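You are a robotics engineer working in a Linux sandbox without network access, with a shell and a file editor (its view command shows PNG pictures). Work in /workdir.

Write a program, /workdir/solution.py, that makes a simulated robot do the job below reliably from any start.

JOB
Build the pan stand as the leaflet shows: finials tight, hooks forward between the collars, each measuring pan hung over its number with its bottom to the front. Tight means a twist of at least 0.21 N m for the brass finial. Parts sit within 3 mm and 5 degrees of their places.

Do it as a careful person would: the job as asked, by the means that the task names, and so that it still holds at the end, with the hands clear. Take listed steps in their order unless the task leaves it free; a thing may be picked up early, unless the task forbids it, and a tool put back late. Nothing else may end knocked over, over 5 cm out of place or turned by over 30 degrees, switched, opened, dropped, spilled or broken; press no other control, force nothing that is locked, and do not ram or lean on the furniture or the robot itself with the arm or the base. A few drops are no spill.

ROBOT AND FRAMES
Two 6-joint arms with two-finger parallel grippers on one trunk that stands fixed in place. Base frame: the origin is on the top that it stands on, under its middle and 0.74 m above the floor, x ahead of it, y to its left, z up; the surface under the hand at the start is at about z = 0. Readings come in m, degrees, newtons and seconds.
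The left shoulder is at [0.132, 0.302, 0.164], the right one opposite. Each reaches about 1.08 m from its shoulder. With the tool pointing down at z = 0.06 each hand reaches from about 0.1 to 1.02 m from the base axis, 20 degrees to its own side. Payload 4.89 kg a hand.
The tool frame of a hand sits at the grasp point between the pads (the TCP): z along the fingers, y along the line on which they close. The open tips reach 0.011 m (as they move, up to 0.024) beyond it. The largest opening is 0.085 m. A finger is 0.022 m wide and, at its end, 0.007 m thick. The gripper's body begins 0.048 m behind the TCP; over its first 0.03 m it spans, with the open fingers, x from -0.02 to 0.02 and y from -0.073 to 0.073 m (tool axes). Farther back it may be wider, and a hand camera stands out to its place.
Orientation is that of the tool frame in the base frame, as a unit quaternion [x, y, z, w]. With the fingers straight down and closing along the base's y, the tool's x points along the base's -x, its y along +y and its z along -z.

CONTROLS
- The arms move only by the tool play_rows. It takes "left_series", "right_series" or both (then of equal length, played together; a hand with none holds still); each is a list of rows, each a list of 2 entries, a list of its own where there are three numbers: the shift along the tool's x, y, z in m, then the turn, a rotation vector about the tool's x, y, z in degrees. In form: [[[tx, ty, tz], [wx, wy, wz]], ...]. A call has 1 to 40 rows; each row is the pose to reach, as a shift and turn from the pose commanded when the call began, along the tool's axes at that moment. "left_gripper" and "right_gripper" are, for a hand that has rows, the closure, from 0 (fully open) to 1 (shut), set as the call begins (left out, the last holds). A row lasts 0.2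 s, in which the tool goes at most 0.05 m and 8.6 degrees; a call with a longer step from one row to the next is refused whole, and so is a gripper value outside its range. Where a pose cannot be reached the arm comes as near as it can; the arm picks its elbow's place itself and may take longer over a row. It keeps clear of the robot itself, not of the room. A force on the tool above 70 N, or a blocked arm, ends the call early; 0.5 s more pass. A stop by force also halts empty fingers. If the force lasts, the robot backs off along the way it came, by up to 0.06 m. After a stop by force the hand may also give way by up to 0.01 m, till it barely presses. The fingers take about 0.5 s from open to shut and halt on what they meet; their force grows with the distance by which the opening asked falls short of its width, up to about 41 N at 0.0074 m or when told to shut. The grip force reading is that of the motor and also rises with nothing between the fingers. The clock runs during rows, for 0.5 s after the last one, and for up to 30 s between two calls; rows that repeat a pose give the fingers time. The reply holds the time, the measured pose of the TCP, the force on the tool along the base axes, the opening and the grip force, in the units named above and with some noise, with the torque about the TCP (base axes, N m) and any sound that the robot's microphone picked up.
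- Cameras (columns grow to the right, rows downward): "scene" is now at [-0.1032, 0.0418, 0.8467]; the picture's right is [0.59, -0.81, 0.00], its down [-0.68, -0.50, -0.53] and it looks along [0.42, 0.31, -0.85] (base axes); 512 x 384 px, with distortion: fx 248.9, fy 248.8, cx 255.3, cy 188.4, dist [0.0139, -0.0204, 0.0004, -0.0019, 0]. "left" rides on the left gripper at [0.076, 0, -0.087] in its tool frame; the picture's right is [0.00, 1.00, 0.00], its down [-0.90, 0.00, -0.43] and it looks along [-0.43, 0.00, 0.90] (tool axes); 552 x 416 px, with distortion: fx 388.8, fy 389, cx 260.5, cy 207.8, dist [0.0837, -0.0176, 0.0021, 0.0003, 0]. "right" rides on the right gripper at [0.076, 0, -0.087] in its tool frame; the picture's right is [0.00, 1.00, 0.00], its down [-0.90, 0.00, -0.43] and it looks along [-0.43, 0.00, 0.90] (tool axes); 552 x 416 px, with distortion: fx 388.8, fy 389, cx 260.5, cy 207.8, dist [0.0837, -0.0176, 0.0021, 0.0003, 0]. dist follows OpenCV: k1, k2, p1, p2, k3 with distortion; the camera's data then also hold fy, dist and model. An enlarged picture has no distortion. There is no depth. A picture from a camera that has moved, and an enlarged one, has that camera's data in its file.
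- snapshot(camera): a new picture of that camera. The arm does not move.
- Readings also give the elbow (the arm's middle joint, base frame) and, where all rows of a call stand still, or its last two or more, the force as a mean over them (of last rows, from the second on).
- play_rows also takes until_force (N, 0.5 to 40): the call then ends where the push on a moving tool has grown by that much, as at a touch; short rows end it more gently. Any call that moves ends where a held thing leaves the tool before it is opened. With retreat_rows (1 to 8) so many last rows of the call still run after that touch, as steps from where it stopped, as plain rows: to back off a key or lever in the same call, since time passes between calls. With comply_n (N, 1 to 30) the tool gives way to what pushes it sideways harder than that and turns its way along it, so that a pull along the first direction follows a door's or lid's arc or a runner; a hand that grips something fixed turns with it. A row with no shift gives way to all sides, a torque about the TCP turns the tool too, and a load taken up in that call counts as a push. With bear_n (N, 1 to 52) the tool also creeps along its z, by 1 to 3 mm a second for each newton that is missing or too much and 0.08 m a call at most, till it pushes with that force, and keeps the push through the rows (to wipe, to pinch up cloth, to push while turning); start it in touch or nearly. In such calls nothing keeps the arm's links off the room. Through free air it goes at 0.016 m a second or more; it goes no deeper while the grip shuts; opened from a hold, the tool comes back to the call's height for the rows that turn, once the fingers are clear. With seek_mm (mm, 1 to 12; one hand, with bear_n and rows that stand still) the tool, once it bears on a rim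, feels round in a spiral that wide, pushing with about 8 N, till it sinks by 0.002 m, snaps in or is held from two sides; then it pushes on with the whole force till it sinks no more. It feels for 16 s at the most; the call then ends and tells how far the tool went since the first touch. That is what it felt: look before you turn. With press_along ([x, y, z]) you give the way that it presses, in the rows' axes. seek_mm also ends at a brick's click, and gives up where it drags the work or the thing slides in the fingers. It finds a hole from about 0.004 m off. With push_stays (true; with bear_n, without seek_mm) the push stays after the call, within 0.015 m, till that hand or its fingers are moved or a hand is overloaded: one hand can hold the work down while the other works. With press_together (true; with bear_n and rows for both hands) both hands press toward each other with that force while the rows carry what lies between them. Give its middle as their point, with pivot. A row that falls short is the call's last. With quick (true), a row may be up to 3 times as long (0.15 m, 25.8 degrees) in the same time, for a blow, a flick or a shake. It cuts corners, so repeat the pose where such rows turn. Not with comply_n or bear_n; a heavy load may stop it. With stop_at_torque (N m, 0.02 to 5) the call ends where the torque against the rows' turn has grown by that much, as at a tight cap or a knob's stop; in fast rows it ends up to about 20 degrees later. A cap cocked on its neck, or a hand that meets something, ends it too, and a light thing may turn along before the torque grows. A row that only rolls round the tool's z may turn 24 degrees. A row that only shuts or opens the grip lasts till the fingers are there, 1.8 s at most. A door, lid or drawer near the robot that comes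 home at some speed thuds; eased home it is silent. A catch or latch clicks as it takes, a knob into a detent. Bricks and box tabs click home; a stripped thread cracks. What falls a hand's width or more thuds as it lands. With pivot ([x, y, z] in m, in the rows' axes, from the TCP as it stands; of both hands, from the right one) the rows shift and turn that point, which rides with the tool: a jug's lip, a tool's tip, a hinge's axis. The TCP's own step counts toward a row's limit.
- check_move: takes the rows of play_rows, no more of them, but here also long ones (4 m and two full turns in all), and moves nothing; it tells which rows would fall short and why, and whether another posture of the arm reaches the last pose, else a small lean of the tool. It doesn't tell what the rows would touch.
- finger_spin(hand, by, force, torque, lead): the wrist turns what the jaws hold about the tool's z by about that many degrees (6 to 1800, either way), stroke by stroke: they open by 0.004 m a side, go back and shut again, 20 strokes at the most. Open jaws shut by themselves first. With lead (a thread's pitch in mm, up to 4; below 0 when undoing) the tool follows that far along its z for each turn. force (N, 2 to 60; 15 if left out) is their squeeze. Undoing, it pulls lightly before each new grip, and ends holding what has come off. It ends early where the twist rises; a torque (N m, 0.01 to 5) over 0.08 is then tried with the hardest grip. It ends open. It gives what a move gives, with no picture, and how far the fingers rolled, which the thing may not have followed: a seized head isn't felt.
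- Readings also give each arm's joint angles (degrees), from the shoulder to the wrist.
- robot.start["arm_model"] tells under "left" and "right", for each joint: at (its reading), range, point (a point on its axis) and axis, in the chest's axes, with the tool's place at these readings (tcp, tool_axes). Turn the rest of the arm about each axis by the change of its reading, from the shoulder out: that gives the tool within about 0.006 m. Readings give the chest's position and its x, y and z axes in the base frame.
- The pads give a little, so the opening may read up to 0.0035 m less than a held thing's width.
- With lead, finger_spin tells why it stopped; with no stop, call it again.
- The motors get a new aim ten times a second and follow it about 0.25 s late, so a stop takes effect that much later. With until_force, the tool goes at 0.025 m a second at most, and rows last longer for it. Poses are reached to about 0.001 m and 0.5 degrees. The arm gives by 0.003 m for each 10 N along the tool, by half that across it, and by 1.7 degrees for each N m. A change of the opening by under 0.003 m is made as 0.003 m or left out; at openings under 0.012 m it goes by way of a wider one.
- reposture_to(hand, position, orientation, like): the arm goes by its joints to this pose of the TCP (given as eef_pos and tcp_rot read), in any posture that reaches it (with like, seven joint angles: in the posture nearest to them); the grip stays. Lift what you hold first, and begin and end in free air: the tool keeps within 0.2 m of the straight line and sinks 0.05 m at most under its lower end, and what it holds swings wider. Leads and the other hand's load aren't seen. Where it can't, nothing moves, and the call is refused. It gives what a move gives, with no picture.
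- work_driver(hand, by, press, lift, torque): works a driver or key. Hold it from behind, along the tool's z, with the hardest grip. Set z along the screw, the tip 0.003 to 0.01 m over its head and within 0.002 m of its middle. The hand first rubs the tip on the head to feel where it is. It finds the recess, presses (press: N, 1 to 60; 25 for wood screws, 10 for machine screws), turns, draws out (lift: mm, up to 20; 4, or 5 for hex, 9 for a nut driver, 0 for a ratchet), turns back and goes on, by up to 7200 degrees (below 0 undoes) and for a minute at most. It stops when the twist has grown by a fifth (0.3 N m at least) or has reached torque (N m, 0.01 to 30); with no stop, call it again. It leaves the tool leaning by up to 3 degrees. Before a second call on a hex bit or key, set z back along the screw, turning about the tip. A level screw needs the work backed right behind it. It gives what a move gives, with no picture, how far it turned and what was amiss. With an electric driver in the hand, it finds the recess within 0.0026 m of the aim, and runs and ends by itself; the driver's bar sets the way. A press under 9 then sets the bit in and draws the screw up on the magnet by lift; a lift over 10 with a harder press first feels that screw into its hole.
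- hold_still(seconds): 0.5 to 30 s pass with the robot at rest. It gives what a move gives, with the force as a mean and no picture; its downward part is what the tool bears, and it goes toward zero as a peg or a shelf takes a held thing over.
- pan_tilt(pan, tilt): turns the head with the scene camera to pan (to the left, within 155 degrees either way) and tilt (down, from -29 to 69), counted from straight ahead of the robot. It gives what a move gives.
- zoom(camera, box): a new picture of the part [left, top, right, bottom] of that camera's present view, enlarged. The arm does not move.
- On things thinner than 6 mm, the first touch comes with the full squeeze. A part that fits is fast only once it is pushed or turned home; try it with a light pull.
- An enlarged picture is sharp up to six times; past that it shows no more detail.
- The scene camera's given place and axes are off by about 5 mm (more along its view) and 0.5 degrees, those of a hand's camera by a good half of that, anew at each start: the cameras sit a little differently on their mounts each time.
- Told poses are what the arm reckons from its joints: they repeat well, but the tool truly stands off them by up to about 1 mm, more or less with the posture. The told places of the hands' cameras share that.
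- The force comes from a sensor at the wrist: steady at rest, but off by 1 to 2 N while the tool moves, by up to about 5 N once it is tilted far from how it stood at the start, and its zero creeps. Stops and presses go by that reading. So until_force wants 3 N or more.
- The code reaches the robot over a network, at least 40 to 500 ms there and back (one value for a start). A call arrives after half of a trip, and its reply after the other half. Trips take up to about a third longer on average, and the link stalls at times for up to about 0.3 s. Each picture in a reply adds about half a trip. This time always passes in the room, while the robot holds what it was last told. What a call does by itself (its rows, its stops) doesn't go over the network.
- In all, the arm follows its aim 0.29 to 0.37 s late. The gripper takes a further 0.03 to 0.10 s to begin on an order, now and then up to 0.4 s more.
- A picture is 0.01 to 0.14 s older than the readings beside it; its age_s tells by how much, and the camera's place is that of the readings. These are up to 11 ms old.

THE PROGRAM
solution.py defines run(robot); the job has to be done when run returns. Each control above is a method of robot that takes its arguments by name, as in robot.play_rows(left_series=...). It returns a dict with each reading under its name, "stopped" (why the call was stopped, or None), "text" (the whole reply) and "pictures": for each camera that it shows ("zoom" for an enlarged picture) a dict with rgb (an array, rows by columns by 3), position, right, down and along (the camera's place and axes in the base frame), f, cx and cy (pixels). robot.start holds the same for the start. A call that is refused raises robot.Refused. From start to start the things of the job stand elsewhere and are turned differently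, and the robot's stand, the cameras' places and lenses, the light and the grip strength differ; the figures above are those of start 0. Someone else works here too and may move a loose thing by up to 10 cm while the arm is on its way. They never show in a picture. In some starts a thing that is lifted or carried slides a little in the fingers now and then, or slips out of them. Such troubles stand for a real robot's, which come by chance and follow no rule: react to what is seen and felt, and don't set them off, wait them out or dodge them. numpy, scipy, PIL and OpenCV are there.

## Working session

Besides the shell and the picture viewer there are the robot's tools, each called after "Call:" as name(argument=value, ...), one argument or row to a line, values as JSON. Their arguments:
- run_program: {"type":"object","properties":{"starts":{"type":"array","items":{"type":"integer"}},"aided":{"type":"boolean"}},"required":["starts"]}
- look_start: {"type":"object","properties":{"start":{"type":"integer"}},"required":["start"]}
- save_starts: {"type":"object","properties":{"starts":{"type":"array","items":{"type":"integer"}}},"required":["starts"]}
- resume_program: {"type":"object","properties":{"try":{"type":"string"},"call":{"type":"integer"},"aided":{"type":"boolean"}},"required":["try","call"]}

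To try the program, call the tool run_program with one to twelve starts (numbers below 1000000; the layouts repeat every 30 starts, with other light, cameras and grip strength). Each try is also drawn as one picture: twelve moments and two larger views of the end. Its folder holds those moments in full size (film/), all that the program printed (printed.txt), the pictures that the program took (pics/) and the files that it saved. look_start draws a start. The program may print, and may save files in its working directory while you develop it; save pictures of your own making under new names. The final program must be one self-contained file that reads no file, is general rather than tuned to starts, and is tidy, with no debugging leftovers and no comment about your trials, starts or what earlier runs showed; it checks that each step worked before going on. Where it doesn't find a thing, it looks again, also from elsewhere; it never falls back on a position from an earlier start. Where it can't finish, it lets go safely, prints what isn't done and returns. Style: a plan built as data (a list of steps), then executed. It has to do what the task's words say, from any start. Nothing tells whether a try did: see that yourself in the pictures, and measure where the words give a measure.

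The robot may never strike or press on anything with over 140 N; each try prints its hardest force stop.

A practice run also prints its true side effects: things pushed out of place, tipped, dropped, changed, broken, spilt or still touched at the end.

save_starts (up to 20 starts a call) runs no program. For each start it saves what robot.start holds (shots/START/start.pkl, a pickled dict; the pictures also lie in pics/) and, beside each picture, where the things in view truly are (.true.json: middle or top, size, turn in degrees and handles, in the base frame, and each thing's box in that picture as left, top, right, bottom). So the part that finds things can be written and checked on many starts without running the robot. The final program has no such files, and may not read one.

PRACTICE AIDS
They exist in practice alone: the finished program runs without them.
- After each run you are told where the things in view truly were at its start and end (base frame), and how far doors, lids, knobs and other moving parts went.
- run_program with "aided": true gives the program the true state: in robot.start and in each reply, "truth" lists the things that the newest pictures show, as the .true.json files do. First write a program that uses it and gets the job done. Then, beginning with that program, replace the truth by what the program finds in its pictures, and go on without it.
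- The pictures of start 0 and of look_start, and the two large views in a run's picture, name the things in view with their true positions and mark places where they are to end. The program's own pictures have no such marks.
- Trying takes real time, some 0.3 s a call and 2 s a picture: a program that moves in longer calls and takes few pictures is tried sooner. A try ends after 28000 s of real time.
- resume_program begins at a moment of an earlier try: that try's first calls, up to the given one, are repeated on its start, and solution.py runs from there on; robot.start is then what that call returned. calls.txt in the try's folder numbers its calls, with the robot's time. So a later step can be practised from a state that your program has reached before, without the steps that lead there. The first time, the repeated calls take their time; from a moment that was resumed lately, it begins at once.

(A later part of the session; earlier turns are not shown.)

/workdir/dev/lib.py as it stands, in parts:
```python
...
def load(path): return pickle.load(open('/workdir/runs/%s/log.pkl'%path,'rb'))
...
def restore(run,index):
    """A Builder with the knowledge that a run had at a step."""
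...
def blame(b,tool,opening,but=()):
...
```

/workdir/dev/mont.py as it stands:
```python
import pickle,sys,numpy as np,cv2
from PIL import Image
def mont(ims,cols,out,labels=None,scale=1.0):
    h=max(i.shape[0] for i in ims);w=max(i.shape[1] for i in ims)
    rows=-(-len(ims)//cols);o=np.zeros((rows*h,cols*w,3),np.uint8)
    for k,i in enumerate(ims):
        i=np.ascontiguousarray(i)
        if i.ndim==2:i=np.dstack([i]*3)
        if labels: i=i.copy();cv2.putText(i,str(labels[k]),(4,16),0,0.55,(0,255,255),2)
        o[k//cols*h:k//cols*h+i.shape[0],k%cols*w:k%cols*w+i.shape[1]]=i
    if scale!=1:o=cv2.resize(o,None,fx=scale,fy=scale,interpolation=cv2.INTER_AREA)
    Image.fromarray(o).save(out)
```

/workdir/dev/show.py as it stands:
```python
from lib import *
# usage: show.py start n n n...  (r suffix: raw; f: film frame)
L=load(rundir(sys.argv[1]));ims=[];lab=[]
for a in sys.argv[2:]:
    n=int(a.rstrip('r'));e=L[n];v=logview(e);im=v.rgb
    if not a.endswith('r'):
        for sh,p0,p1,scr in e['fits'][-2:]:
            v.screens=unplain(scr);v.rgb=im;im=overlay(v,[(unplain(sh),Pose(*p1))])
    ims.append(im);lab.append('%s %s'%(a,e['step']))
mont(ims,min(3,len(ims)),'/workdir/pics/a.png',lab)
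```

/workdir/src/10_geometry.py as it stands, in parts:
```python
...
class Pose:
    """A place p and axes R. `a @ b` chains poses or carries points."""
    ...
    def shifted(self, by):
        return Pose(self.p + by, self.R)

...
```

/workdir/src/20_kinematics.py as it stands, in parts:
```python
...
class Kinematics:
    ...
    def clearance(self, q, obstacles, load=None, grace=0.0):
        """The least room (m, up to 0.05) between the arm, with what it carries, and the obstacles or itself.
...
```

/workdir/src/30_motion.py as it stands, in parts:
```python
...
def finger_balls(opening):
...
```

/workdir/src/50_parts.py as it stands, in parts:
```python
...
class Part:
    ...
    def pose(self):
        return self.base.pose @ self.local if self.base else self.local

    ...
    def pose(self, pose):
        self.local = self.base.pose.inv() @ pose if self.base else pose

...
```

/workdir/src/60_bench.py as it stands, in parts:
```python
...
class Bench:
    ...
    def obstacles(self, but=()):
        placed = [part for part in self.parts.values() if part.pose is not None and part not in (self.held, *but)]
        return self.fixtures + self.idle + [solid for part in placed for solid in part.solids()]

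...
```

Call:
run_program(
  starts=[1000,1003,1006,1009,1011,1014,1017,1020,1022,1025,1027,1028],
  aided=true,
)

```text
start 1000: the program ran to its end; ended at 1447 s after 632 calls; force stops 0; side effects: none; picture: runs/048_start1000/film.png
truly, at the start (base frame, m): limestone foot middle [0.293, 0.409, 0.024], turned 86.0 degrees; square brass post middle [0.285, 0.035, 0.123], turned 90.0 degrees; square brass post middle [0.285, 0.135, 0.123], turned 90.0 degrees; collared brass rail middle [0.435, 0.485, 0.022], turned -83.0 degrees; saddle hook middle [0.399, 0.013, 0.049], turned 90.0 degrees; saddle hook middle [0.399, 0.061, 0.049], turned 90.0 degrees; saddle hook middle [0.399, 0.109, 0.049], turned 90.0 degrees; saddle hook middle [0.399, 0.157, 0.049], turned 90.0 degrees; tiny measuring pan middle [0.298, 0.7, 0.024], turned -90.0 degrees; large measuring pan middle [0.456, 0.7, 0.029], turned -90.0 degrees; brass finial middle [0.48, 0.035, 0.027], turned 90.0 degrees; brass finial middle [0.48, 0.135, 0.027], turned 90.0 degrees; hook board middle [0.385, 0.085, 0.037], turned 90.0 degrees; rail board middle [0.47, 0.42, 0.009], turned 90.0 degrees; pan board middle [0.375, 0.75, 0.006], turned 90.0 degrees
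truly, at the end (base frame, m): limestone foot middle [0.35, 0.408, 0.024], turned 88.0 degrees; square brass post middle [0.355, 0.567, 0.132], turned 87.0 degrees; square brass post middle [0.345, 0.248, 0.132], turned 87.0 degrees; collared brass rail middle [0.35, 0.408, 0.228], turned -92.0 degrees; saddle hook middle [0.367, 0.515, 0.211], turned 88.0 degrees; saddle hook middle [0.364, 0.443, 0.211], turned 88.0 degrees; saddle hook middle [0.362, 0.371, 0.211], turned 88.0 degrees; saddle hook middle [0.36, 0.299, 0.211], turned 88.0 degrees; tiny measuring pan middle [0.369, 0.299, 0.143], turned -92.0 degrees; small measuring pan middle [0.37, 0.371, 0.139], turned -92.0 degrees; medium measuring pan middle [0.374, 0.443, 0.136], turned -92.0 degrees; large measuring pan middle [0.375, 0.515, 0.133], turned -90.0 degrees; brass finial middle [0.355, 0.567, 0.25], turned 62.0 degrees; brass finial middle [0.345, 0.248, 0.25], turned 60.0 degrees; rail board middle [0.47, 0.42, 0.009], turned 90.0 degrees
80 ml pan | The pan stand is built.
END clock 1447 real 1107 calls 632 pics 222

start 1003: the program ran to its end; ended at 1618 s after 629 calls; force stops 0; side effects: none; picture: runs/048_start1003/film.png
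truly, at the start (base frame, m): limestone foot middle [0.24, 0.562, 0.024], turned 89.0 degrees; square brass post middle [0.257, 0.173, 0.123], turned 92.0 degrees; square brass post middle [0.253, 0.273, 0.123], turned 92.0 degrees; collared brass rail middle [0.428, 0.577, 0.025], turned -104.0 degrees; saddle hook middle [0.372, 0.155, 0.049], turned 92.0 degrees; saddle hook middle [0.371, 0.203, 0.049], turned 92.0 degrees; saddle hook middle [0.369, 0.251, 0.049], turned 92.0 degrees; saddle hook middle [0.367, 0.299, 0.049], turned 92.0 degrees; tiny measuring pan middle [0.248, 0.85, 0.024], turned -90.0 degrees; small measuring pan middle [0.406, 0.95, 0.026], turned -90.0 degrees; medium measuring pan middle [0.248, 0.95, 0.028], turned -90.0 degrees; large measuring pan middle [0.406, 0.85, 0.029], turned -90.0 degrees; brass finial middle [0.452, 0.181, 0.027], turned 92.0 degrees; brass finial middle [0.437, 0.275, 0.027], turned 26.0 degrees; pan board middle [0.325, 0.9, 0.006], turned 90.0 degrees; hook board middle [0.355, 0.227, 0.037], turned 92.0 degrees
truly, at the end (base frame, m): limestone foot middle [0.296, 0.544, 0.024], turned 96.0 degrees; square brass post middle [0.279, 0.703, 0.132], turned 94.0 degrees; square brass post middle [0.314, 0.385, 0.132], turned 95.0 degrees; collared brass rail middle [0.296, 0.544, 0.228], turned -84.0 degrees; saddle hook middle [0.298, 0.653, 0.211], turned 96.0 degrees; saddle hook middle [0.306, 0.582, 0.211], turned 96.0 degrees; saddle hook middle [0.314, 0.51, 0.211], turned 96.0 degrees; saddle hook middle [0.321, 0.439, 0.211], turned 96.0 degrees; tiny measuring pan middle [0.33, 0.439, 0.143], turned -83.0 degrees; small measuring pan middle [0.322, 0.511, 0.139], turned -83.0 degrees;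 medium measuring pan middle [0.315, 0.583, 0.136], turned -84.0 degrees; large measuring pan middle [0.307, 0.653, 0.133], turned -84.0 degrees; brass finial middle [0.28, 0.703, 0.25], turned 64.0 degrees; brass finial middle [0.314, 0.385, 0.25], turned 6.0 degrees; rail board middle [0.451, 0.566, 0.009], turned 80.0 degrees
80 ml pan | The pan stand is built.
END clock 1618 real 1221 calls 629 pics 216

start 1006: the program ran to its end; ended at 1573 s after 592 calls; force stops 1, the hardest at 70 N; side effects: none; picture: runs/048_start1006/film.png
truly, at the start (base frame, m): limestone foot middle [0.247, 0.568, 0.024], turned 90.0 degrees; square brass post middle [0.234, 0.185, 0.123], turned 87.0 degrees; square brass post middle [0.239, 0.285, 0.123], turned 87.0 degrees; collared brass rail middle [0.457, 0.572, 0.025], turned 85.0 degrees; saddle hook middle [0.347, 0.158, 0.049], turned 87.0 degrees; saddle hook middle [0.349, 0.206, 0.049], turned 87.0 degrees; saddle hook middle [0.352, 0.254, 0.049], turned 87.0 degrees; saddle hook middle [0.354, 0.302, 0.049], turned 87.0 degrees; large measuring pan middle [0.408, 0.865, 0.029], turned -92.0 degrees; brass finial middle [0.429, 0.176, 0.027], turned 87.0 degrees; brass finial middle [0.433, 0.276, 0.027], turned 87.0 degrees; hook board middle [0.336, 0.23, 0.037], turned 87.0 degrees; rail board middle [0.457, 0.572, 0.009], turned 85.0 degrees
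truly, at the end (base frame, m): limestone foot middle [0.303, 0.568, 0.024], turned 94.0 degrees; square brass post middle [0.292, 0.728, 0.132], turned 92.0 degrees; square brass post middle [0.314, 0.409, 0.132], turned 92.0 degrees; collared brass rail middle [0.303, 0.568, 0.228], turned 94.0 degrees; saddle hook middle [0.309, 0.677, 0.211], turned 94.0 degrees; saddle hook middle [0.314, 0.604, 0.211], turned 94.0 degrees; saddle hook middle [0.319, 0.531, 0.211], turned 94.0 degrees; saddle hook middle [0.324, 0.461, 0.211], turned 94.0 degrees; tiny measuring pan middle [0.333, 0.462, 0.143], turned -86.0 degrees; small measuring pan middle [0.328, 0.532, 0.139], turned -86.0 degrees; medium measuring pan middle [0.322, 0.605, 0.136], turned -86.0 degrees; large measuring pan middle [0.317, 0.678, 0.133], turned -86.0 degrees; brass finial middle [0.292, 0.728, 0.25], turned 56.0 degrees; brass finial middle [0.314, 0.409, 0.25], turned 59.0 degrees; rail board middle [0.457, 0.572, 0.009], turned 85.0 degrees
80 ml pan | The pan stand is built.
END clock 1572 real 1332 calls 592 pics 198

start 1009: the program ran to its end; ended at 2131 s after 849 calls; force stops 0; side effects: none; picture: runs/048_start1009/film.png
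truly, at the start (base frame, m): limestone foot middle [0.289, 0.414, 0.024], turned 82.0 degrees; square brass post middle [0.285, 0.035, 0.123], turned 90.0 degrees; square brass post middle [0.285, 0.135, 0.123], turned 90.0 degrees; collared brass rail middle [0.497, 0.411, 0.025], turned 84.0 degrees; saddle hook middle [0.399, 0.013, 0.049], turned 90.0 degrees; saddle hook middle [0.399, 0.061, 0.049], turned 90.0 degrees; saddle hook middle [0.399, 0.109, 0.049], turned 90.0 degrees; saddle hook middle [0.399, 0.157, 0.049], turned 90.0 degrees; tiny measuring pan middle [0.308, 0.696, 0.024], turned -85.0 degrees; small measuring pan middle [0.457, 0.809, 0.026], turned -85.0 degrees; medium measuring pan middle [0.299, 0.796, 0.028], turned -85.0 degrees; large measuring pan middle [0.465, 0.709, 0.029], turned -85.0 degrees; brass finial middle [0.48, 0.035, 0.027], turned 90.0 degrees; brass finial middle [0.48, 0.135, 0.027], turned 90.0 degrees; hook board middle [0.385, 0.085, 0.037], turned 90.0 degrees; rail board middle [0.497, 0.411, 0.009], turned 84.0 degrees
truly, at the end (base frame, m): limestone foot middle [0.345, 0.414, 0.024], turned 93.0 degrees; square brass post middle [0.339, 0.574, 0.132], turned 1.0 degrees; square brass post middle [0.353, 0.254, 0.132], turned 91.0 degrees; collared brass rail middle [0.346, 0.414, 0.228], turned -87.0 degrees; saddle hook middle [0.355, 0.521, 0.211], turned 93.0 degrees; saddle hook middle [0.358, 0.449, 0.211], turned 93.0 degrees; saddle hook middle [0.361, 0.378, 0.211], turned 93.0 degrees; saddle hook middle [0.364, 0.307, 0.211], turned 93.0 degrees; tiny measuring pan middle [0.373, 0.307, 0.143], turned -87.0 degrees; small measuring pan middle [0.369, 0.379, 0.139], turned -87.0 degrees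; medium measuring pan middle [0.367, 0.449, 0.136], turned -88.0 degrees; large measuring pan middle [0.362, 0.522, 0.133], turned -85.0 degrees; brass finial middle [0.339, 0.574, 0.25], turned 61.0 degrees; brass finial middle [0.353, 0.254, 0.25], turned 68.0 degrees; rail board middle [0.497, 0.411, 0.009], turned 84.0 degrees
80 ml pan | The pan stand is built.
END clock 2131 real 1713 calls 849 pics 278

start 1011: the program ran to its end; ended at 1300 s after 483 calls; force stops 0; side effects: none; picture: runs/048_start1011/film.png
truly, at the start (base frame, m): limestone foot middle [0.292, 0.409, 0.024], turned 95.0 degrees; square brass post middle [0.304, 0.014, 0.123], turned 93.0 degrees; square brass post middle [0.298, 0.114, 0.123], turned 93.0 degrees; collared brass rail middle [0.471, 0.404, 0.023], turned -117.0 degrees; saddle hook middle [0.419, -0.001, 0.049], turned 93.0 degrees; saddle hook middle [0.416, 0.047, 0.049], turned 93.0 degrees; saddle hook middle [0.414, 0.095, 0.049], turned 93.0 degrees; saddle hook middle [0.411, 0.143, 0.049], turned 93.0 degrees; large measuring pan middle [0.457, 0.697, 0.029], turned -93.0 degrees; brass finial middle [0.499, 0.026, 0.027], turned 93.0 degrees; brass finial middle [0.492, 0.126, 0.027], turned 93.0 degrees; rail board middle [0.494, 0.417, 0.009], turned 81.0 degrees; hook board middle [0.401, 0.07, 0.037], turned 93.0 degrees; pan board middle [0.378, 0.751, 0.006], turned 87.0 degrees
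truly, at the end (base frame, m): limestone foot middle [0.341, 0.415, 0.024], turned 93.0 degrees; square brass post middle [0.35, 0.255, 0.132], turned 92.0 degrees; collared brass rail middle [0.341, 0.415, 0.228], turned -87.0 degrees; saddle hook middle [0.419, -0.001, 0.049], turned 93.0 degrees; saddle hook middle [0.246, 0.491, 0.007], turned 58.0 degrees; saddle hook middle [0.358, 0.379, 0.212], turned 94.0 degrees; saddle hook middle [0.361, 0.309, 0.212], turned 92.0 degrees; brass finial middle [0.35, 0.255, 0.25], turned 71.0 degrees; rail board middle [0.494, 0.417, 0.009], turned 81.0 degrees; pan stand leaflet middle [0.018, 0.772, 0.133], turned 103.0 degrees
80 ml pan | Not done: hook 3, hook 4, 25 ml pan, 40 ml pan, 60 ml pan, 80 ml pan
END clock 1300 real 2542 calls 483 pics 151

start 1014: the program ran to its end; ended at 1990 s after 726 calls; force stops 0; side effects: none; picture: runs/048_start1014/film.png
truly, at the start (base frame, m): limestone foot middle [0.258, 0.375, 0.024], turned 88.0 degrees; square brass post middle [0.239, -0.023, 0.123], turned 91.0 degrees; square brass post middle [0.237, 0.077, 0.123], turned 91.0 degrees; collared brass rail middle [0.445, 0.363, 0.025], turned 93.0 degrees; saddle hook middle [0.353, -0.044, 0.049], turned 91.0 degrees; saddle hook middle [0.353, 0.004, 0.049], turned 91.0 degrees; saddle hook middle [0.352, 0.052, 0.049], turned 91.0 degrees; saddle hook middle [0.352, 0.1, 0.049], turned 91.0 degrees; large measuring pan middle [0.406, 0.67, 0.029], turned -90.0 degrees; brass finial middle [0.434, -0.021, 0.027], turned 91.0 degrees; brass finial middle [0.432, 0.079, 0.027], turned 91.0 degrees; hook board middle [0.338, 0.028, 0.037], turned 91.0 degrees; rail board middle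 [0.445, 0.363, 0.009], turned 93.0 degrees; pan board middle [0.325, 0.72, 0.006], turned 90.0 degrees
truly, at the end (base frame, m): limestone foot middle [0.307, 0.374, 0.024], turned 88.0 degrees; square brass post middle [0.313, 0.533, 0.132], turned 86.0 degrees; square brass post middle [0.301, 0.214, 0.132], turned 86.0 degrees; collared brass rail middle [0.307, 0.374, 0.228], turned 88.0 degrees; saddle hook middle [0.324, 0.484, 0.211], turned 88.0 degrees; saddle hook middle [0.322, 0.41, 0.211], turned 88.0 degrees; saddle hook middle [0.32, 0.339, 0.211], turned 88.0 degrees; saddle hook middle [0.317, 0.266, 0.211], turned 88.0 degrees; tiny measuring pan middle [0.325, 0.265, 0.143], turned -91.0 degrees; small measuring pan middle [0.328, 0.339, 0.139], turned -92.0 degrees; medium measuring pan middle [0.331, 0.41, 0.136], turned -92.0 degrees; large measuring pan middle [0.333, 0.483, 0.133], turned -92.0 degrees; brass finial middle [0.301, 0.214, 0.25], turned 66.0 degrees; brass finial middle [0.313, 0.533, 0.25], turned 67.0 degrees; rail board middle [0.445, 0.363, 0.009], turned 93.0 degrees
80 ml pan | The pan stand is built.
END clock 1990 real 1582 calls 726 pics 243

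start 1017: the program ran to its end; ended at 952 s after 431 calls; force stops 0; side effects: none; picture: runs/048_start1017/film.png
truly, at the start (base frame, m): limestone foot middle [0.303, 0.411, 0.024], turned 85.0 degrees; square brass post middle [0.297, 0.024, 0.123], turned 85.0 degrees; square brass post middle [0.306, 0.124, 0.123], turned 85.0 degrees; collared brass rail middle [0.469, 0.415, 0.025], turned 78.0 degrees; saddle hook middle [0.409, -0.008, 0.049], turned 85.0 degrees; saddle hook middle [0.413, 0.04, 0.049], turned 85.0 degrees; saddle hook middle [0.417, 0.088, 0.049], turned 85.0 degrees; saddle hook middle [0.422, 0.136, 0.049], turned 85.0 degrees; tiny measuring pan middle [0.301, 0.715, 0.024], turned -92.0 degrees; large measuring pan middle [0.458, 0.709, 0.029], turned -92.0 degrees; brass finial middle [0.476, -0.006, 0.027], turned -54.0 degrees; brass finial middle [0.472, 0.109, 0.027], turned 178.0 degrees; hook board middle [0.401, 0.065, 0.037], turned 85.0 degrees; rail board middle [0.469, 0.415, 0.009], turned 78.0 degrees; pan board middle [0.379, 0.762, 0.006], turned 88.0 degrees
truly, at the end (base frame, m): limestone foot middle [0.359, 0.411, 0.024], turned 82.0 degrees; square brass post middle [0.398, -0.127, 0.008], turned -91.0 degrees; square brass post middle [0.338, 0.252, 0.132], turned 82.0 degrees; collared brass rail middle [0.474, 0.415, 0.025], turned 81.0 degrees; saddle hook middle [0.409, -0.008, 0.049], turned 85.0 degrees; saddle hook middle [0.413, 0.04, 0.049], turned 85.0 degrees; saddle hook middle [0.417, 0.088, 0.049], turned 85.0 degrees; saddle hook middle [0.422, 0.136, 0.049], turned 85.0 degrees; tiny measuring pan middle [0.301, 0.715, 0.024], turned -92.0 degrees;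 medium measuring pan middle [0.305, 0.815, 0.028], turned -92.0 degrees; brass finial middle [0.476, -0.006, 0.027], turned -54.0 degrees; brass finial middle [0.472, 0.109, 0.027], turned 178.0 degrees; rail board middle [0.475, 0.415, 0.009], turned 81.0 degrees
post 2 | Not done: post 2, rail, finial 1, finial 2, hook 1, hook 2, hook 3, hook 4, finding the pans, 25 ml pan, 40 ml pan, 60 ml pan, 80 ml pan, checking the pans
END clock 952 real 715 calls 431 pics 88

start 1020: the program ran to its end; ended at 1837 s after 762 calls; force stops 0; side effects: none; picture: runs/048_start1020/film.png
truly, at the start (base frame, m): limestone foot middle [0.297, 0.41, 0.024], turned 93.0 degrees; square brass post middle [0.299, 0.012, 0.123], turned 91.0 degrees; square brass post middle [0.297, 0.112, 0.123], turned 91.0 degrees; collared brass rail middle [0.488, 0.47, 0.027], turned -92.0 degrees; saddle hook middle [0.414, -0.008, 0.049], turned 91.0 degrees; saddle hook middle [0.413, 0.04, 0.049], turned 91.0 degrees; saddle hook middle [0.412, 0.088, 0.049], turned 91.0 degrees; saddle hook middle [0.411, 0.136, 0.049], turned 91.0 degrees; tiny measuring pan middle [0.298, 0.7, 0.024], turned -90.0 degrees; large measuring pan middle [0.456, 0.7, 0.029], turned -90.0 degrees; brass finial middle [0.494, 0.015, 0.027], turned 91.0 degrees; brass finial middle [0.511, 0.099, 0.027], turned 2.0 degrees; hook board middle [0.398, 0.063, 0.037], turned 91.0 degrees; rail board middle [0.474, 0.425, 0.009], turned 86.0 degrees; pan board middle [0.375, 0.75, 0.006], turned 90.0 degrees
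truly, at the end (base frame, m): limestone foot middle [0.354, 0.409, 0.024], turned 90.0 degrees; square brass post middle [0.353, 0.569, 0.132], turned 89.0 degrees; square brass post middle [0.355, 0.249, 0.132], turned 89.0 degrees; collared brass rail middle [0.355, 0.409, 0.228], turned -90.0 degrees; saddle hook middle [0.368, 0.516, 0.211], turned 90.0 degrees; saddle hook middle [0.368, 0.446, 0.211], turned 90.0 degrees; saddle hook middle [0.368, 0.374, 0.211], turned 90.0 degrees; saddle hook middle [0.369, 0.301, 0.211], turned 90.0 degrees; tiny measuring pan middle [0.377, 0.301, 0.143], turned -90.0 degrees; small measuring pan middle [0.376, 0.374, 0.139], turned -90.0 degrees; medium measuring pan middle [0.377, 0.446, 0.136], turned -90.0 degrees; large measuring pan middle [0.376, 0.516, 0.133], turned -90.0 degrees; brass finial middle [0.354, 0.569, 0.25], turned -103.0 degrees; brass finial middle [0.355, 0.25, 0.25], turned 89.0 degrees; rail board middle [0.466, 0.427, 0.009], turned 85.0 degrees
80 ml pan | The pan stand is built.
END clock 1837 real 1395 calls 762 pics 258

start 1022: the program ran to its end; ended at 4096 s after 1404 calls; force stops 0; side effects: none; picture: runs/048_start1022/film.png
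truly, at the start (base frame, m): limestone foot middle [0.281, 0.524, 0.024], turned 97.0 degrees; square brass post middle [0.287, 0.134, 0.123], turned 90.0 degrees; square brass post middle [0.286, 0.234, 0.123], turned 90.0 degrees; collared brass rail middle [0.47, 0.52, 0.025], turned 90.0 degrees; saddle hook middle [0.401, 0.112, 0.049], turned 90.0 degrees; saddle hook middle [0.401, 0.16, 0.049], turned 90.0 degrees; saddle hook middle [0.401, 0.208, 0.049], turned 90.0 degrees; saddle hook middle [0.4, 0.256, 0.049], turned 90.0 degrees; tiny measuring pan middle [0.298, 0.8, 0.024], turned -90.0 degrees; small measuring pan middle [0.456, 0.9, 0.026], turned -90.0 degrees; large measuring pan middle [0.456, 0.8, 0.029], turned -90.0 degrees; brass finial middle [0.493, 0.146, 0.027], turned 14.0 degrees; brass finial middle [0.481, 0.235, 0.027], turned 90.0 degrees; rail board middle [0.47, 0.52, 0.009], turned 90.0 degrees; hook board middle [0.386, 0.184, 0.037], turned 90.0 degrees
truly, at the end (base frame, m): limestone foot middle [0.338, 0.523, 0.024], turned 97.0 degrees; square brass post middle [0.318, 0.682, 0.132], turned 96.0 degrees; square brass post middle [0.358, 0.364, 0.132], turned 95.0 degrees; collared brass rail middle [0.338, 0.523, 0.228], turned 97.0 degrees; saddle hook middle [0.338, 0.631, 0.211], turned 97.0 degrees; saddle hook middle [0.26, 0.49, 0.014], turned -11.0 degrees; saddle hook middle [0.356, 0.489, 0.211], turned 97.0 degrees; saddle hook middle [0.412, 0.315, 0.007], turned 10.0 degrees; tiny measuring pan middle [0.298, 0.8, 0.024], turned -90.0 degrees; small measuring pan middle [0.364, 0.49, 0.139], turned -83.0 degrees; medium measuring pan middle [0.298, 0.9, 0.028], turned -90.0 degrees; large measuring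 pan middle [0.347, 0.632, 0.133], turned -83.0 degrees; brass finial middle [0.319, 0.682, 0.25], turned -43.0 degrees; brass finial middle [0.358, 0.364, 0.25], turned 64.0 degrees; hook board middle [0.386, 0.184, 0.037], turned 90.0 degrees
25 ml pan |    TIME CAP
END clock 4096 real 3600 calls 1404 pics 473

start 1025: the program ran to its end; ended at 1505 s after 600 calls; force stops 0; side effects: none; picture: runs/048_start1025/film.png
truly, at the start (base frame, m): limestone foot middle [0.286, 0.417, 0.024], turned 94.0 degrees; square brass post middle [0.297, 0.022, 0.123], turned 95.0 degrees; square brass post middle [0.289, 0.122, 0.123], turned 95.0 degrees; collared brass rail middle [0.418, 0.451, 0.009], turned 90.0 degrees; saddle hook middle [0.413, 0.01, 0.049], turned 95.0 degrees; saddle hook middle [0.409, 0.058, 0.049], turned 95.0 degrees; saddle hook middle [0.405, 0.106, 0.049], turned 95.0 degrees; saddle hook middle [0.401, 0.154, 0.049], turned 95.0 degrees; tiny measuring pan middle [0.298, 0.7, 0.024], turned -90.0 degrees; small measuring pan middle [0.456, 0.8, 0.026], turned -90.0 degrees; medium measuring pan middle [0.298, 0.8, 0.028], turned -90.0 degrees; large measuring pan middle [0.456, 0.7, 0.029], turned -90.0 degrees; brass finial middle [0.492, 0.039, 0.027], turned 95.0 degrees; brass finial middle [0.483, 0.138, 0.027], turned 95.0 degrees; hook board middle [0.393, 0.081, 0.037], turned 95.0 degrees; rail board middle [0.47, 0.42, 0.009], turned 90.0 degrees
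truly, at the end (base frame, m): limestone foot middle [0.343, 0.416, 0.024], turned 95.0 degrees; square brass post middle [0.328, 0.575, 0.132], turned 94.0 degrees; square brass post middle [0.358, 0.257, 0.132], turned -86.0 degrees; collared brass rail middle [0.343, 0.417, 0.228], turned 96.0 degrees; saddle hook middle [0.346, 0.525, 0.211], turned 96.0 degrees; saddle hook middle [0.353, 0.454, 0.211], turned 96.0 degrees; saddle hook middle [0.36, 0.383, 0.211], turned 96.0 degrees; saddle hook middle [0.367, 0.311, 0.211], turned 96.0 degrees; tiny measuring pan middle [0.375, 0.311, 0.143], turned -84.0 degrees; small measuring pan middle [0.369, 0.384, 0.139], turned -84.0 degrees; medium measuring pan middle [0.362, 0.455, 0.136], turned -85.0 degrees; large measuring pan middle [0.355, 0.526, 0.133], turned -84.0 degrees; brass finial middle [0.329, 0.575, 0.25], turned 66.0 degrees; brass finial middle [0.358, 0.257, 0.25], turned 72.0 degrees; rail board middle [0.47, 0.42, 0.009], turned 90.0 degrees
80 ml pan | The pan stand is built.
END clock 1505 real 1138 calls 600 pics 213

start 1027: the program ran to its end; ended at 1857 s after 704 calls; force stops 0; side effects: none; picture: runs/048_start1027/film.png
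truly, at the start (base frame, m): limestone foot middle [0.215, 0.462, 0.024], turned 92.0 degrees; square brass post middle [0.263, 0.066, 0.123], turned 88.0 degrees; square brass post middle [0.267, 0.166, 0.123], turned 88.0 degrees; collared brass rail middle [0.425, 0.469, 0.025], turned 84.0 degrees; saddle hook middle [0.377, 0.04, 0.049], turned 88.0 degrees; saddle hook middle [0.378, 0.088, 0.049], turned 88.0 degrees; saddle hook middle [0.38, 0.136, 0.049], turned 88.0 degrees; saddle hook middle [0.382, 0.184, 0.049], turned 88.0 degrees; tiny measuring pan middle [0.255, 0.742, 0.024], turned -87.0 degrees; small measuring pan middle [0.407, 0.851, 0.026], turned -87.0 degrees; medium measuring pan middle [0.25, 0.842, 0.028], turned -87.0 degrees; large measuring pan middle [0.413, 0.751, 0.029], turned -87.0 degrees; brass finial middle [0.458, 0.059, 0.027], turned 88.0 degrees; brass finial middle [0.462, 0.159, 0.027], turned 88.0 degrees; hook board middle [0.365, 0.113, 0.037], turned 88.0 degrees; pan board middle [0.329, 0.797, 0.006], turned 93.0 degrees
truly, at the end (base frame, m): limestone foot middle [0.302, 0.468, 0.024], turned 89.0 degrees; square brass post middle [0.304, 0.628, 0.132], turned 88.0 degrees; square brass post middle [0.301, 0.308, 0.132], turned 89.0 degrees; collared brass rail middle [0.303, 0.468, 0.228], turned 89.0 degrees; saddle hook middle [0.318, 0.578, 0.211], turned 89.0 degrees; saddle hook middle [0.317, 0.505, 0.211], turned 89.0 degrees; saddle hook middle [0.316, 0.431, 0.211], turned 89.0 degrees; saddle hook middle [0.316, 0.36, 0.211], turned 89.0 degrees; tiny measuring pan middle [0.324, 0.36, 0.143], turned -90.0 degrees; small measuring pan middle [0.324, 0.431, 0.139], turned -91.0 degrees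; medium measuring pan middle [0.326, 0.505, 0.136], turned -91.0 degrees; large measuring pan middle [0.326, 0.578, 0.133], turned -88.0 degrees; brass finial middle [0.305, 0.628, 0.25], turned 67.0 degrees; brass finial middle [0.302, 0.309, 0.25], turned 67.0 degrees; rail board middle [0.425, 0.469, 0.009], turned 84.0 degrees
80 ml pan | The pan stand is built.
END clock 1857 real 1426 calls 704 pics 241

start 1028: the program ran to its end; ended at 3757 s after 1162 calls; force stops 0; side effects: ps board a tipped; ps board a on the floor; ps hook0 on the floor; picture: runs/048_start1028/film.png
truly, at the start (base frame, m): limestone foot middle [0.279, 0.408, 0.024], turned 88.0 degrees; square brass post middle [0.288, 0.012, 0.123], turned 88.0 degrees; square brass post middle [0.291, 0.112, 0.123], turned 88.0 degrees; collared brass rail middle [0.445, 0.446, 0.027], turned 104.0 degrees; saddle hook middle [0.401, -0.014, 0.049], turned 88.0 degrees; saddle hook middle [0.403, 0.034, 0.049], turned 88.0 degrees; saddle hook middle [0.404, 0.082, 0.049], turned 88.0 degrees; saddle hook middle [0.406, 0.13, 0.049], turned 88.0 degrees; tiny measuring pan middle [0.298, 0.7, 0.024], turned -90.0 degrees; small measuring pan middle [0.456, 0.8, 0.026], turned -90.0 degrees; large measuring pan middle [0.456, 0.7, 0.029], turned -90.0 degrees; brass finial middle [0.483, 0.006, 0.027], turned 88.0 degrees; brass finial middle [0.486, 0.106, 0.027], turned 88.0 degrees; rail board middle [0.444, 0.419, 0.009], turned 89.0 degrees; hook board middle [0.389, 0.059, 0.037], turned 88.0 degrees; pan board middle [0.375, 0.75, 0.006], turned 90.0 degrees
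truly, at the end (base frame, m): limestone foot middle [0.358, 0.408, 0.024], turned 89.0 degrees; square brass post middle [0.361, 0.568, 0.132], turned 88.0 degrees; square brass post middle [0.355, 0.248, 0.132], turned 87.0 degrees; collared brass rail middle [0.358, 0.408, 0.228], turned 89.0 degrees; saddle hook middle [0.371, 0.373, 0.212], turned 89.0 degrees; saddle hook middle [0.447, 0.36, 0.022], turned 86.0 degrees; saddle hook middle [0.371, 0.301, 0.212], turned 89.0 degrees; tiny measuring pan middle [0.298, 0.7, 0.024], turned -90.0 degrees; small measuring pan middle [0.456, 0.8, 0.026], turned -90.0 degrees; medium measuring pan middle [0.298, 0.8, 0.028], turned -90.0 degrees; large measuring pan middle [0.456, 0.7, 0.029], turned -90.0 degrees; brass finial middle [0.355, 0.248, 0.25], turned 58.0 degrees; rail board middle [0.469, 0.423, 0.009], turned 89.0 degrees; pan board middle [0.375, 0.75, 0.006], turned 90.0 degrees
hook 4 |    TIME CAP
END clock 3757 real 3601 calls 1162 pics 398
```

```bash
cd /workdir; grep -h "^   check" runs/048*/notes.txt | awk '{print $NF}' | sort -n | sed -n '1,4p;$p' | xargs; dev/rec.sh 048_start1011 10 | cut -c1-150 | awk '!seen[$0]++' | tail -22; dev/rec.sh 048_start1017 10 | cut -c1-170 | awk '!seen[$0]++' | head -24
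```

```text
0.48 0.50 0.52 0.53 0.72
--- 048_start1011
 move left rail [471 404 38][ 63 -0. 179] to [493 417 25 ][-9 0. 0. ]
 studs [[-0.6, -160.5, -0.0], [-0.8, 159.7, -0.0]]
 SLIP finial 2 at [403 251 226]
  ch (457 217)54.9 |
 study finial 2 [457 217 13] v105 0.79 up[0. 0. 1.] [458 215 15] TRUE(457 215 15 t0)
 move left finial 2 [460 215 38][-178 -11 180] to [493 35 11][0. 0. 0.]
 SLIP hook 2 at [381 462 247]
  ch (245 488)56.9 (386 61)5.3 (382 133)5.5 |
 study hook 2 [245 488 13] v148 0.56 up[0.01 1. 0. ] [244 489 7] TRUE(246 491 7 t90)
hook 3: no free way to [0.6 0.15 0.55]
hook 4: no free way to [0.6 0.15 0.55]
25 ml pan: the hook 4 is not to be seen on the rail
25 ml pan: need at least one array to concatenate
40 ml pan: the hook 3 is not to be seen on the rail
40 ml pan: need at least one array to concatenate
60 ml pan: need at least one array to concatenate
80 ml pan: need at least one array to concatenate
25 ml pan: no free way to [0.6 0.15 0.55]
40 ml pan: no free way to [0.6 0.15 0.55]
Not done: hook 3, hook 4, 25 ml pan, 40 ml pan, 60 ml pan, 80 ml pan
--- 048_start1017
 refit finial 1 [0, 1, 3, 4] 0.00 FAILED [0. 0. 0.] mm [0. 0. 0.] deg
 SLIP post 2 at [395 231 109]
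  ch (259 150)296.2 (279 9)22.1 |
 study post 2 [259 150 18] v48 0.84 up[-1. 0.01 0. ] [283 155 20] TRUE(263 157 20 t90)
 move left post 2 [278 155 38][ -5 -0. -179] to [ 491 -124 8 ][ 0. -90 0.]
post 2: the post 2 does not go into its place
Not done: post 2, rail, finial 1, finial 2, hook 1, hook 2, hook 3, hook 4, finding the pans, 25 ml pan, 40 ml pan, 60 ml pan, 80 ml pan, checking the pans
```

```bash
cd /workdir; sed -n '/SLIP post 2/,$p' runs/048_start1017/notes.txt | grep -v "change\|refit .*board\|refit.*pan\|refit f" | cut -c1-210 | head -32; grep -n "study hook 2" -A8 runs/048_start1011/notes.txt | cut -c1-160 | head -12;  grep -n "is not to be seen on the rail" -B4 runs/048_start1011/notes.txt | cut -c1-160 | head -8
```

```text
   SLIP post 2 hand [386.8 234.2 296.3] mm [ 173.56  -22.13 -179.32] deg part [395.9 231.2 109.5] mm [-6.15 -2.86 -0.63] deg from [296.9  24.1  12. ] mm [-5.34  0.02 -0.04] deg
== 11 post 2 #125 t=277
   refit rail [42, 43, 44, 45, 46, 47] 0.54  [0.5 0.4 0.3] mm [ 0.05 -5.19  0.28] deg
   study post 2 [259. 150.  18.] [48, 49, 50] 0.84 [174.5 165.4  19.8] mm [71.71 89.64 77.3 ] deg up [-1.    0.01  0.  ] mid [283. 155.  20.] TRUE(263 157 20 t90)
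   move left post 2 [174.5 165.4  19.8] mm [-108.29  -89.64  -77.3 ] deg tool [278.  155.1  38.7] mm [  -5.59   -0.   -179.65] deg to [ 491.1 -124.9    8. ] mm [  0. -90.   0.] deg tool [ 387.1 -124.9   26.8] m
   #159 play_rows | stopped in row 10 (left hand): touch
   short 0.0004961773491794254 [ 0.7 -0.6 -0.3]
   refit post 2 [52] 0.38  [ 0.  -0.9 -0.7] mm [ 0.45  0.41 -0.43] deg
   refit post 2 [53] 0.40  [-0.   0.3  1. ] mm [-0.14 -0.22  0.22] deg
   refit post 2 [52, 53] 0.38  [ 0.   0.  -0.9] mm [-0.49  0.24 -0.03] deg
   inspect 57 [0.39 0.39 0.33 0.24 0.31 0.17 0.39] [-0.2  0.2 -1.8] mm [ 0.06 -0.35  0.06] deg
   #180 play_rows | stopped in row 8 (left hand): touch
   #183 play_rows | stopped in row 8 (left hand): touch
   #186 play_rows | stopped in row 9 (left hand): touch
   #189 play_rows | stopped in row 8 (left hand): touch
   #192 play_rows | stopped in row 7 (left hand): touch
   #195 play_rows | stopped in row 8 (left hand): touch
   #198 play_rows | stopped in row 7 (left hand): touch
post 2: the post 2 does not go into its place
   #204 play_rows | stopped in row 18 (left hand): touch
== 11 post 2 #206 t=481
   refit post 2 [58] 0.48  [ 0.  -0.3 -0.1] mm [-0.   -1.37 -0.23] deg
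   refit post 2 [59] 0.44  [-0.   0.5 -0. ] mm [-0.69  1.52  0.17] deg
   refit post 2 [58, 59] 0.47  [-0.  -0.1  0.4] mm [ 0.35 -1.21 -0.08] deg
   inspect 63 [0.48 0.48 0.37 0.34 0.36 0.19 0.48] [-0.5  0.1  0.1] mm [0.02 0.93 0.01] deg
   #226 play_rows | stopped in row 9 (left hand): touch
   #229 play_rows | stopped in row 9 (left hand): touch
   #232 play_rows | stopped in row 7 (left hand): touch
   #235 play_rows | stopped in row 8 (left hand): touch
   #238 play_rows | stopped in row 8 (left hand): touch
   #241 play_rows | stopped in row 7 (left hand): touch
   #244 play_rows | stopped in row 7 (left hand): touch
179:   study hook 2 [245. 488.  13.] [148, 149, 150] 0.56 [235.6 463.7   6.8] mm [ 7.43 -0.43 89.9 ] deg up [0.01 1.   0.  ] mid [244. 489.   7.] TRUE(246 491 7
180-hook 3: no free way to [0.6  0.15 0.55]
181-== 20 hook 3 #436 t=1162
182-hook 3: no free way to [0.6  0.15 0.55]
183-== 20 hook 3 #436 t=1162
184-hook 3: no free way to [0.6  0.15 0.55]
185-== 20 hook 3 #436 t=1162
186-hook 3: no free way to [0.6  0.15 0.55]
187-== 20 hook 3 #436 t=1162
208-hook 4: no free way to [0.6  0.15 0.55]
209-== 22 finding the pans #436 t=1162
210-== 23 looking round #436 t=1162
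211-== 24 25 ml pan #437 t=1193
212:25 ml pan: the hook 4 is not to be seen on the rail
--
224-25 ml pan: need at least one array to concatenate
225-== 24 25 ml pan #443 t=1210
```

```bash
cd /workdir/dev; python3 show.py 048_start1017 48 49 50 52 56 57; cat > r8.py <<'E'
from lib import *
b=restore('048_start1011',21);h=b.hand;print(h.pose,h.q,h.opening,b.foot.pose,b.wall)
print(blame(b,h.pose,0.085), h.kin.clearance(h.q,b.obstacles(),finger_balls(h.opening)))
for d in ([0.03,0,0],[0,0.03,0],[0,-0.03,0],[0,0,0.03],[0,0,-0.03],[-0.03,0,0],[0.08,0,0],[0.15,0,0],[0.2,0,0]): print(d,blame(b,h.pose.shifted(d),0.085))
L=load('048_start1011')
for e in L[146:151]: print(Pose(*e['tool']))
E
python3 r8.py
```

```text
[249.1 496.7  97.5] mm [-120.11  -10.47  179.79] deg [-62.2 -38.1 149.8 101.2  90.6  -2.3] 0.0851 [340.6 415.3   0. ] mm [2.94 0.   0.  ] deg -0.23799999999999982
self 15, fix0 15 [0.015]
[0.03, 0, 0] rail -10, finial 1 9
[0, 0.03, 0] finial 1 15, rail 19
[0, -0.03, 0] self 1, fix0 1
[0, 0, 0.03] rail 19, fix1 28
[0, 0, -0.03] self 6, fix0 6
[-0.03, 0, 0] self -13, fix0 -13
[0.08, 0, 0] rail -40, finial 1 -3
[0.15, 0, 0] rail -8, post 2 16
[0.2, 0, 0] finial 1 21
[470.6 127.2 300.2] mm [ 179.69  -34.69 -179.78] deg
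[526.6 -29.5 278.1] mm [ 179.37  -45.65 -179.98] deg
[322.6 488.1  47.3] mm [-179.88  -70.46  179.64] deg
[245.3 540.4  80. ] mm [ 171.45    0.88 -142.03] deg
[249.1 496.7  97.5] mm [-120.11  -10.47  179.79] deg
```

View /workdir/pics/a.png

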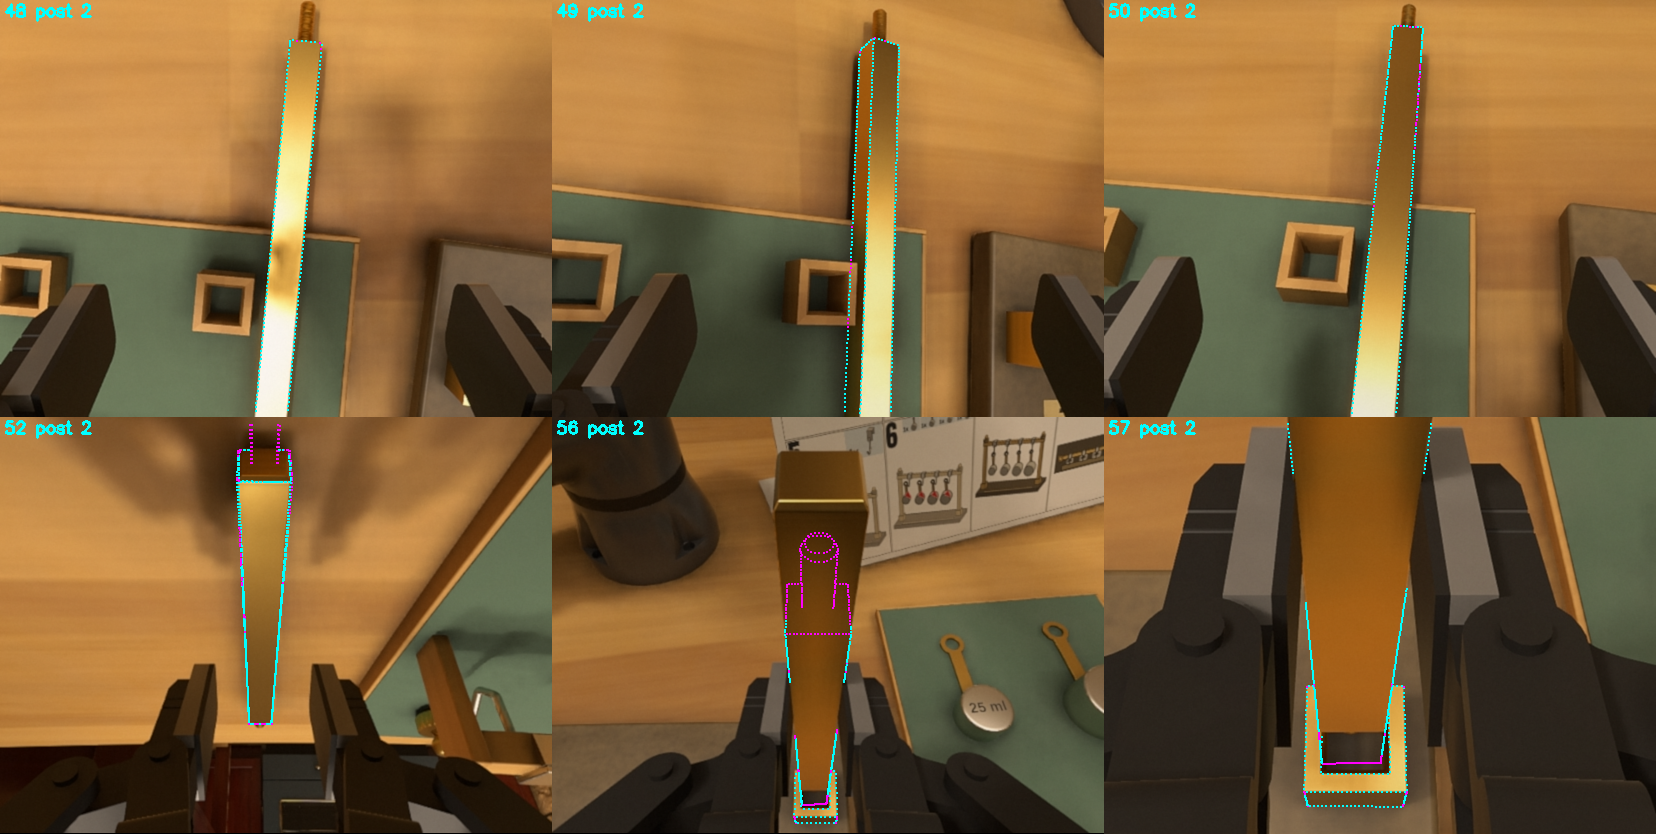

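```bash
cd /workdir; dev/rec.sh 048_start1028 10 | cut -c1-140 | sed -n '/SLIP hook/,$p' | grep -v "^  ch" | head -34; grep -n "force\b\|force stop\|70" runs/048_start1006/notes.txt | grep "#" | cut -c1-200 | head -3
```

```text
 SLIP hook 3 at [506 380 114]
 study hook 3 [448 364 22] v143 0.53 up[ 0.81 -0.01 0.58] [450 361 25] TRUE(452 360 26 t55)
 move left hook 3 [458 363 46][ 114 0.36 -155] to [ 486 -193 11][ 91 -26 83 ]
 study hook 3 [450 361 25] v147 0.60 up[ 0.95 -0.21 0.24] [448 359 20] TRUE(450 359 22 t77)
 move right hook 3 [449 350 41][-95 33 179] to [501 27 18][-90 0. -90]
 study hook 3 [448 359 20] v150 0.43 up[-0.9 0.32 -0.29] [420 385 31] TRUE(468 376 20 t78)
 move left hook 3 [425 386 50 ][ -6 -0. 171] to [ 486 -144 9][ 93 23 105]
 study hook 3 [420 385 31] v154 0.43 up[-0.94 0.2 -0.28] [419 387 25] TRUE(468 376 20 t78)
 move left hook 3 [430 381 46][-176 -31 161] to [ 418 -131 10 ][135 43 127 ]
 study hook 3 [419 387 25] v158 0.45 up[-0.95 0.2 -0.23] [418 388 22] TRUE(468 376 20 t78)
 move left hook 3 [426 383 44][156 -36 174 ] to [ 418 -131 10 ][135 43 127 ]
 study hook 3 [418 388 22] v162 0.45 up[-0.96 0.21 -0.2 ] [418 390 21] TRUE(468 376 20 t78)
 move left hook 3 [433 397 46][ 82 -21 -144] to [501 2 21][105 42 128]
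 GONE hook 3 165
 study hook 3 [418 390 21] v166 0.47 up[-0.96 0.21 -0.18] [418 394 22] TRUE(468 376 20 t78)
 move left hook 3 [433 401 47][ 82 -21 -144] to [501 2 21][105 43 127]
 GONE hook 3 169
 study hook 3 [418 394 22] v170 0.45 up[-0.97 0.21 -0.16] [418 397 20] TRUE(468 376 20 t78)
hook 2: the fingers did not get round the hook 3
 SLIP hook 1 at [425 107 119]
 study hook 1 [465 373 25] v189 0.55 up[ 0.77 -0.6 0.22] [466 375 19] TRUE(468 376 20 t78)
 move left hook 1 [472 392 33][-100 -54 175] to [493 -6 23][ 61 -26 83 ]
 study hook 1 [466 375 19] v193 0.60 up[ 0.98 -0.06 0.21] [447 360 20] TRUE(449 359 21 t77)
 move left hook 1 [442 360 27][ 172 -32 -175] to [ 483 -185 10][ 77 -49 117]
 study hook 1 [447 360 20] v197 0.62 up[0.98 0. 0.21] [448 360 21] TRUE(449 359 21 t77)
 move left hook 1 [441 359 32][176 -33 179 ] to [ 483 -185 10][ 77 -50 116]
 study hook 1 [448 360 21] v201 0.63 up[ 0.97 -0.01 0.24] [448 360 19] TRUE(449 359 21 t77)
 move left hook 1 [442 360 27][ -3 33 179 ] to [ 483 -186 10][ 77 -50 115]
 study hook 1 [448 360 19] v205 0.62 up[ 0.98 -0.02 0.22] [447 360 20] TRUE(449 359 21 t77)
 move left hook 1 [443 363 27][ 175 -43 -178] to [ 481 -185 10][ 74 -44 126]
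 study hook 1 [447 360 20] v209 0.64 up[0.97 0.04 0.23] [448 359 20] TRUE(449 359 21 t77)
 move left hook 1 [442 356 27][178 -43 176] to [ 481 -185 10][ 74 -44 125]
 study hook 1 [448 359 20] v213 0.63 up[0.97 0.06 0.23] [447 359 20] TRUE(449 359 21 t77)
 move left hook 1 [445 358 28 ][179 -54 174] to [ 409 -135 9][ 74 -37 133]
80:   #212 play_rows | stops so far: 1, the hardest at 70 N stopped in row 3 (left hand): the force on the tool passed its limit at 70 N (the readings are from after the stop); the commanded pose is n
82:   #221 play_rows | stops so far: 1, the hardest at 70 N stopped in row 5 (left hand): touch
84:   #222 finger_spin | stops so far: 1, the hardest at 70 N fingers rolled: 980.0 strokes: 6
```

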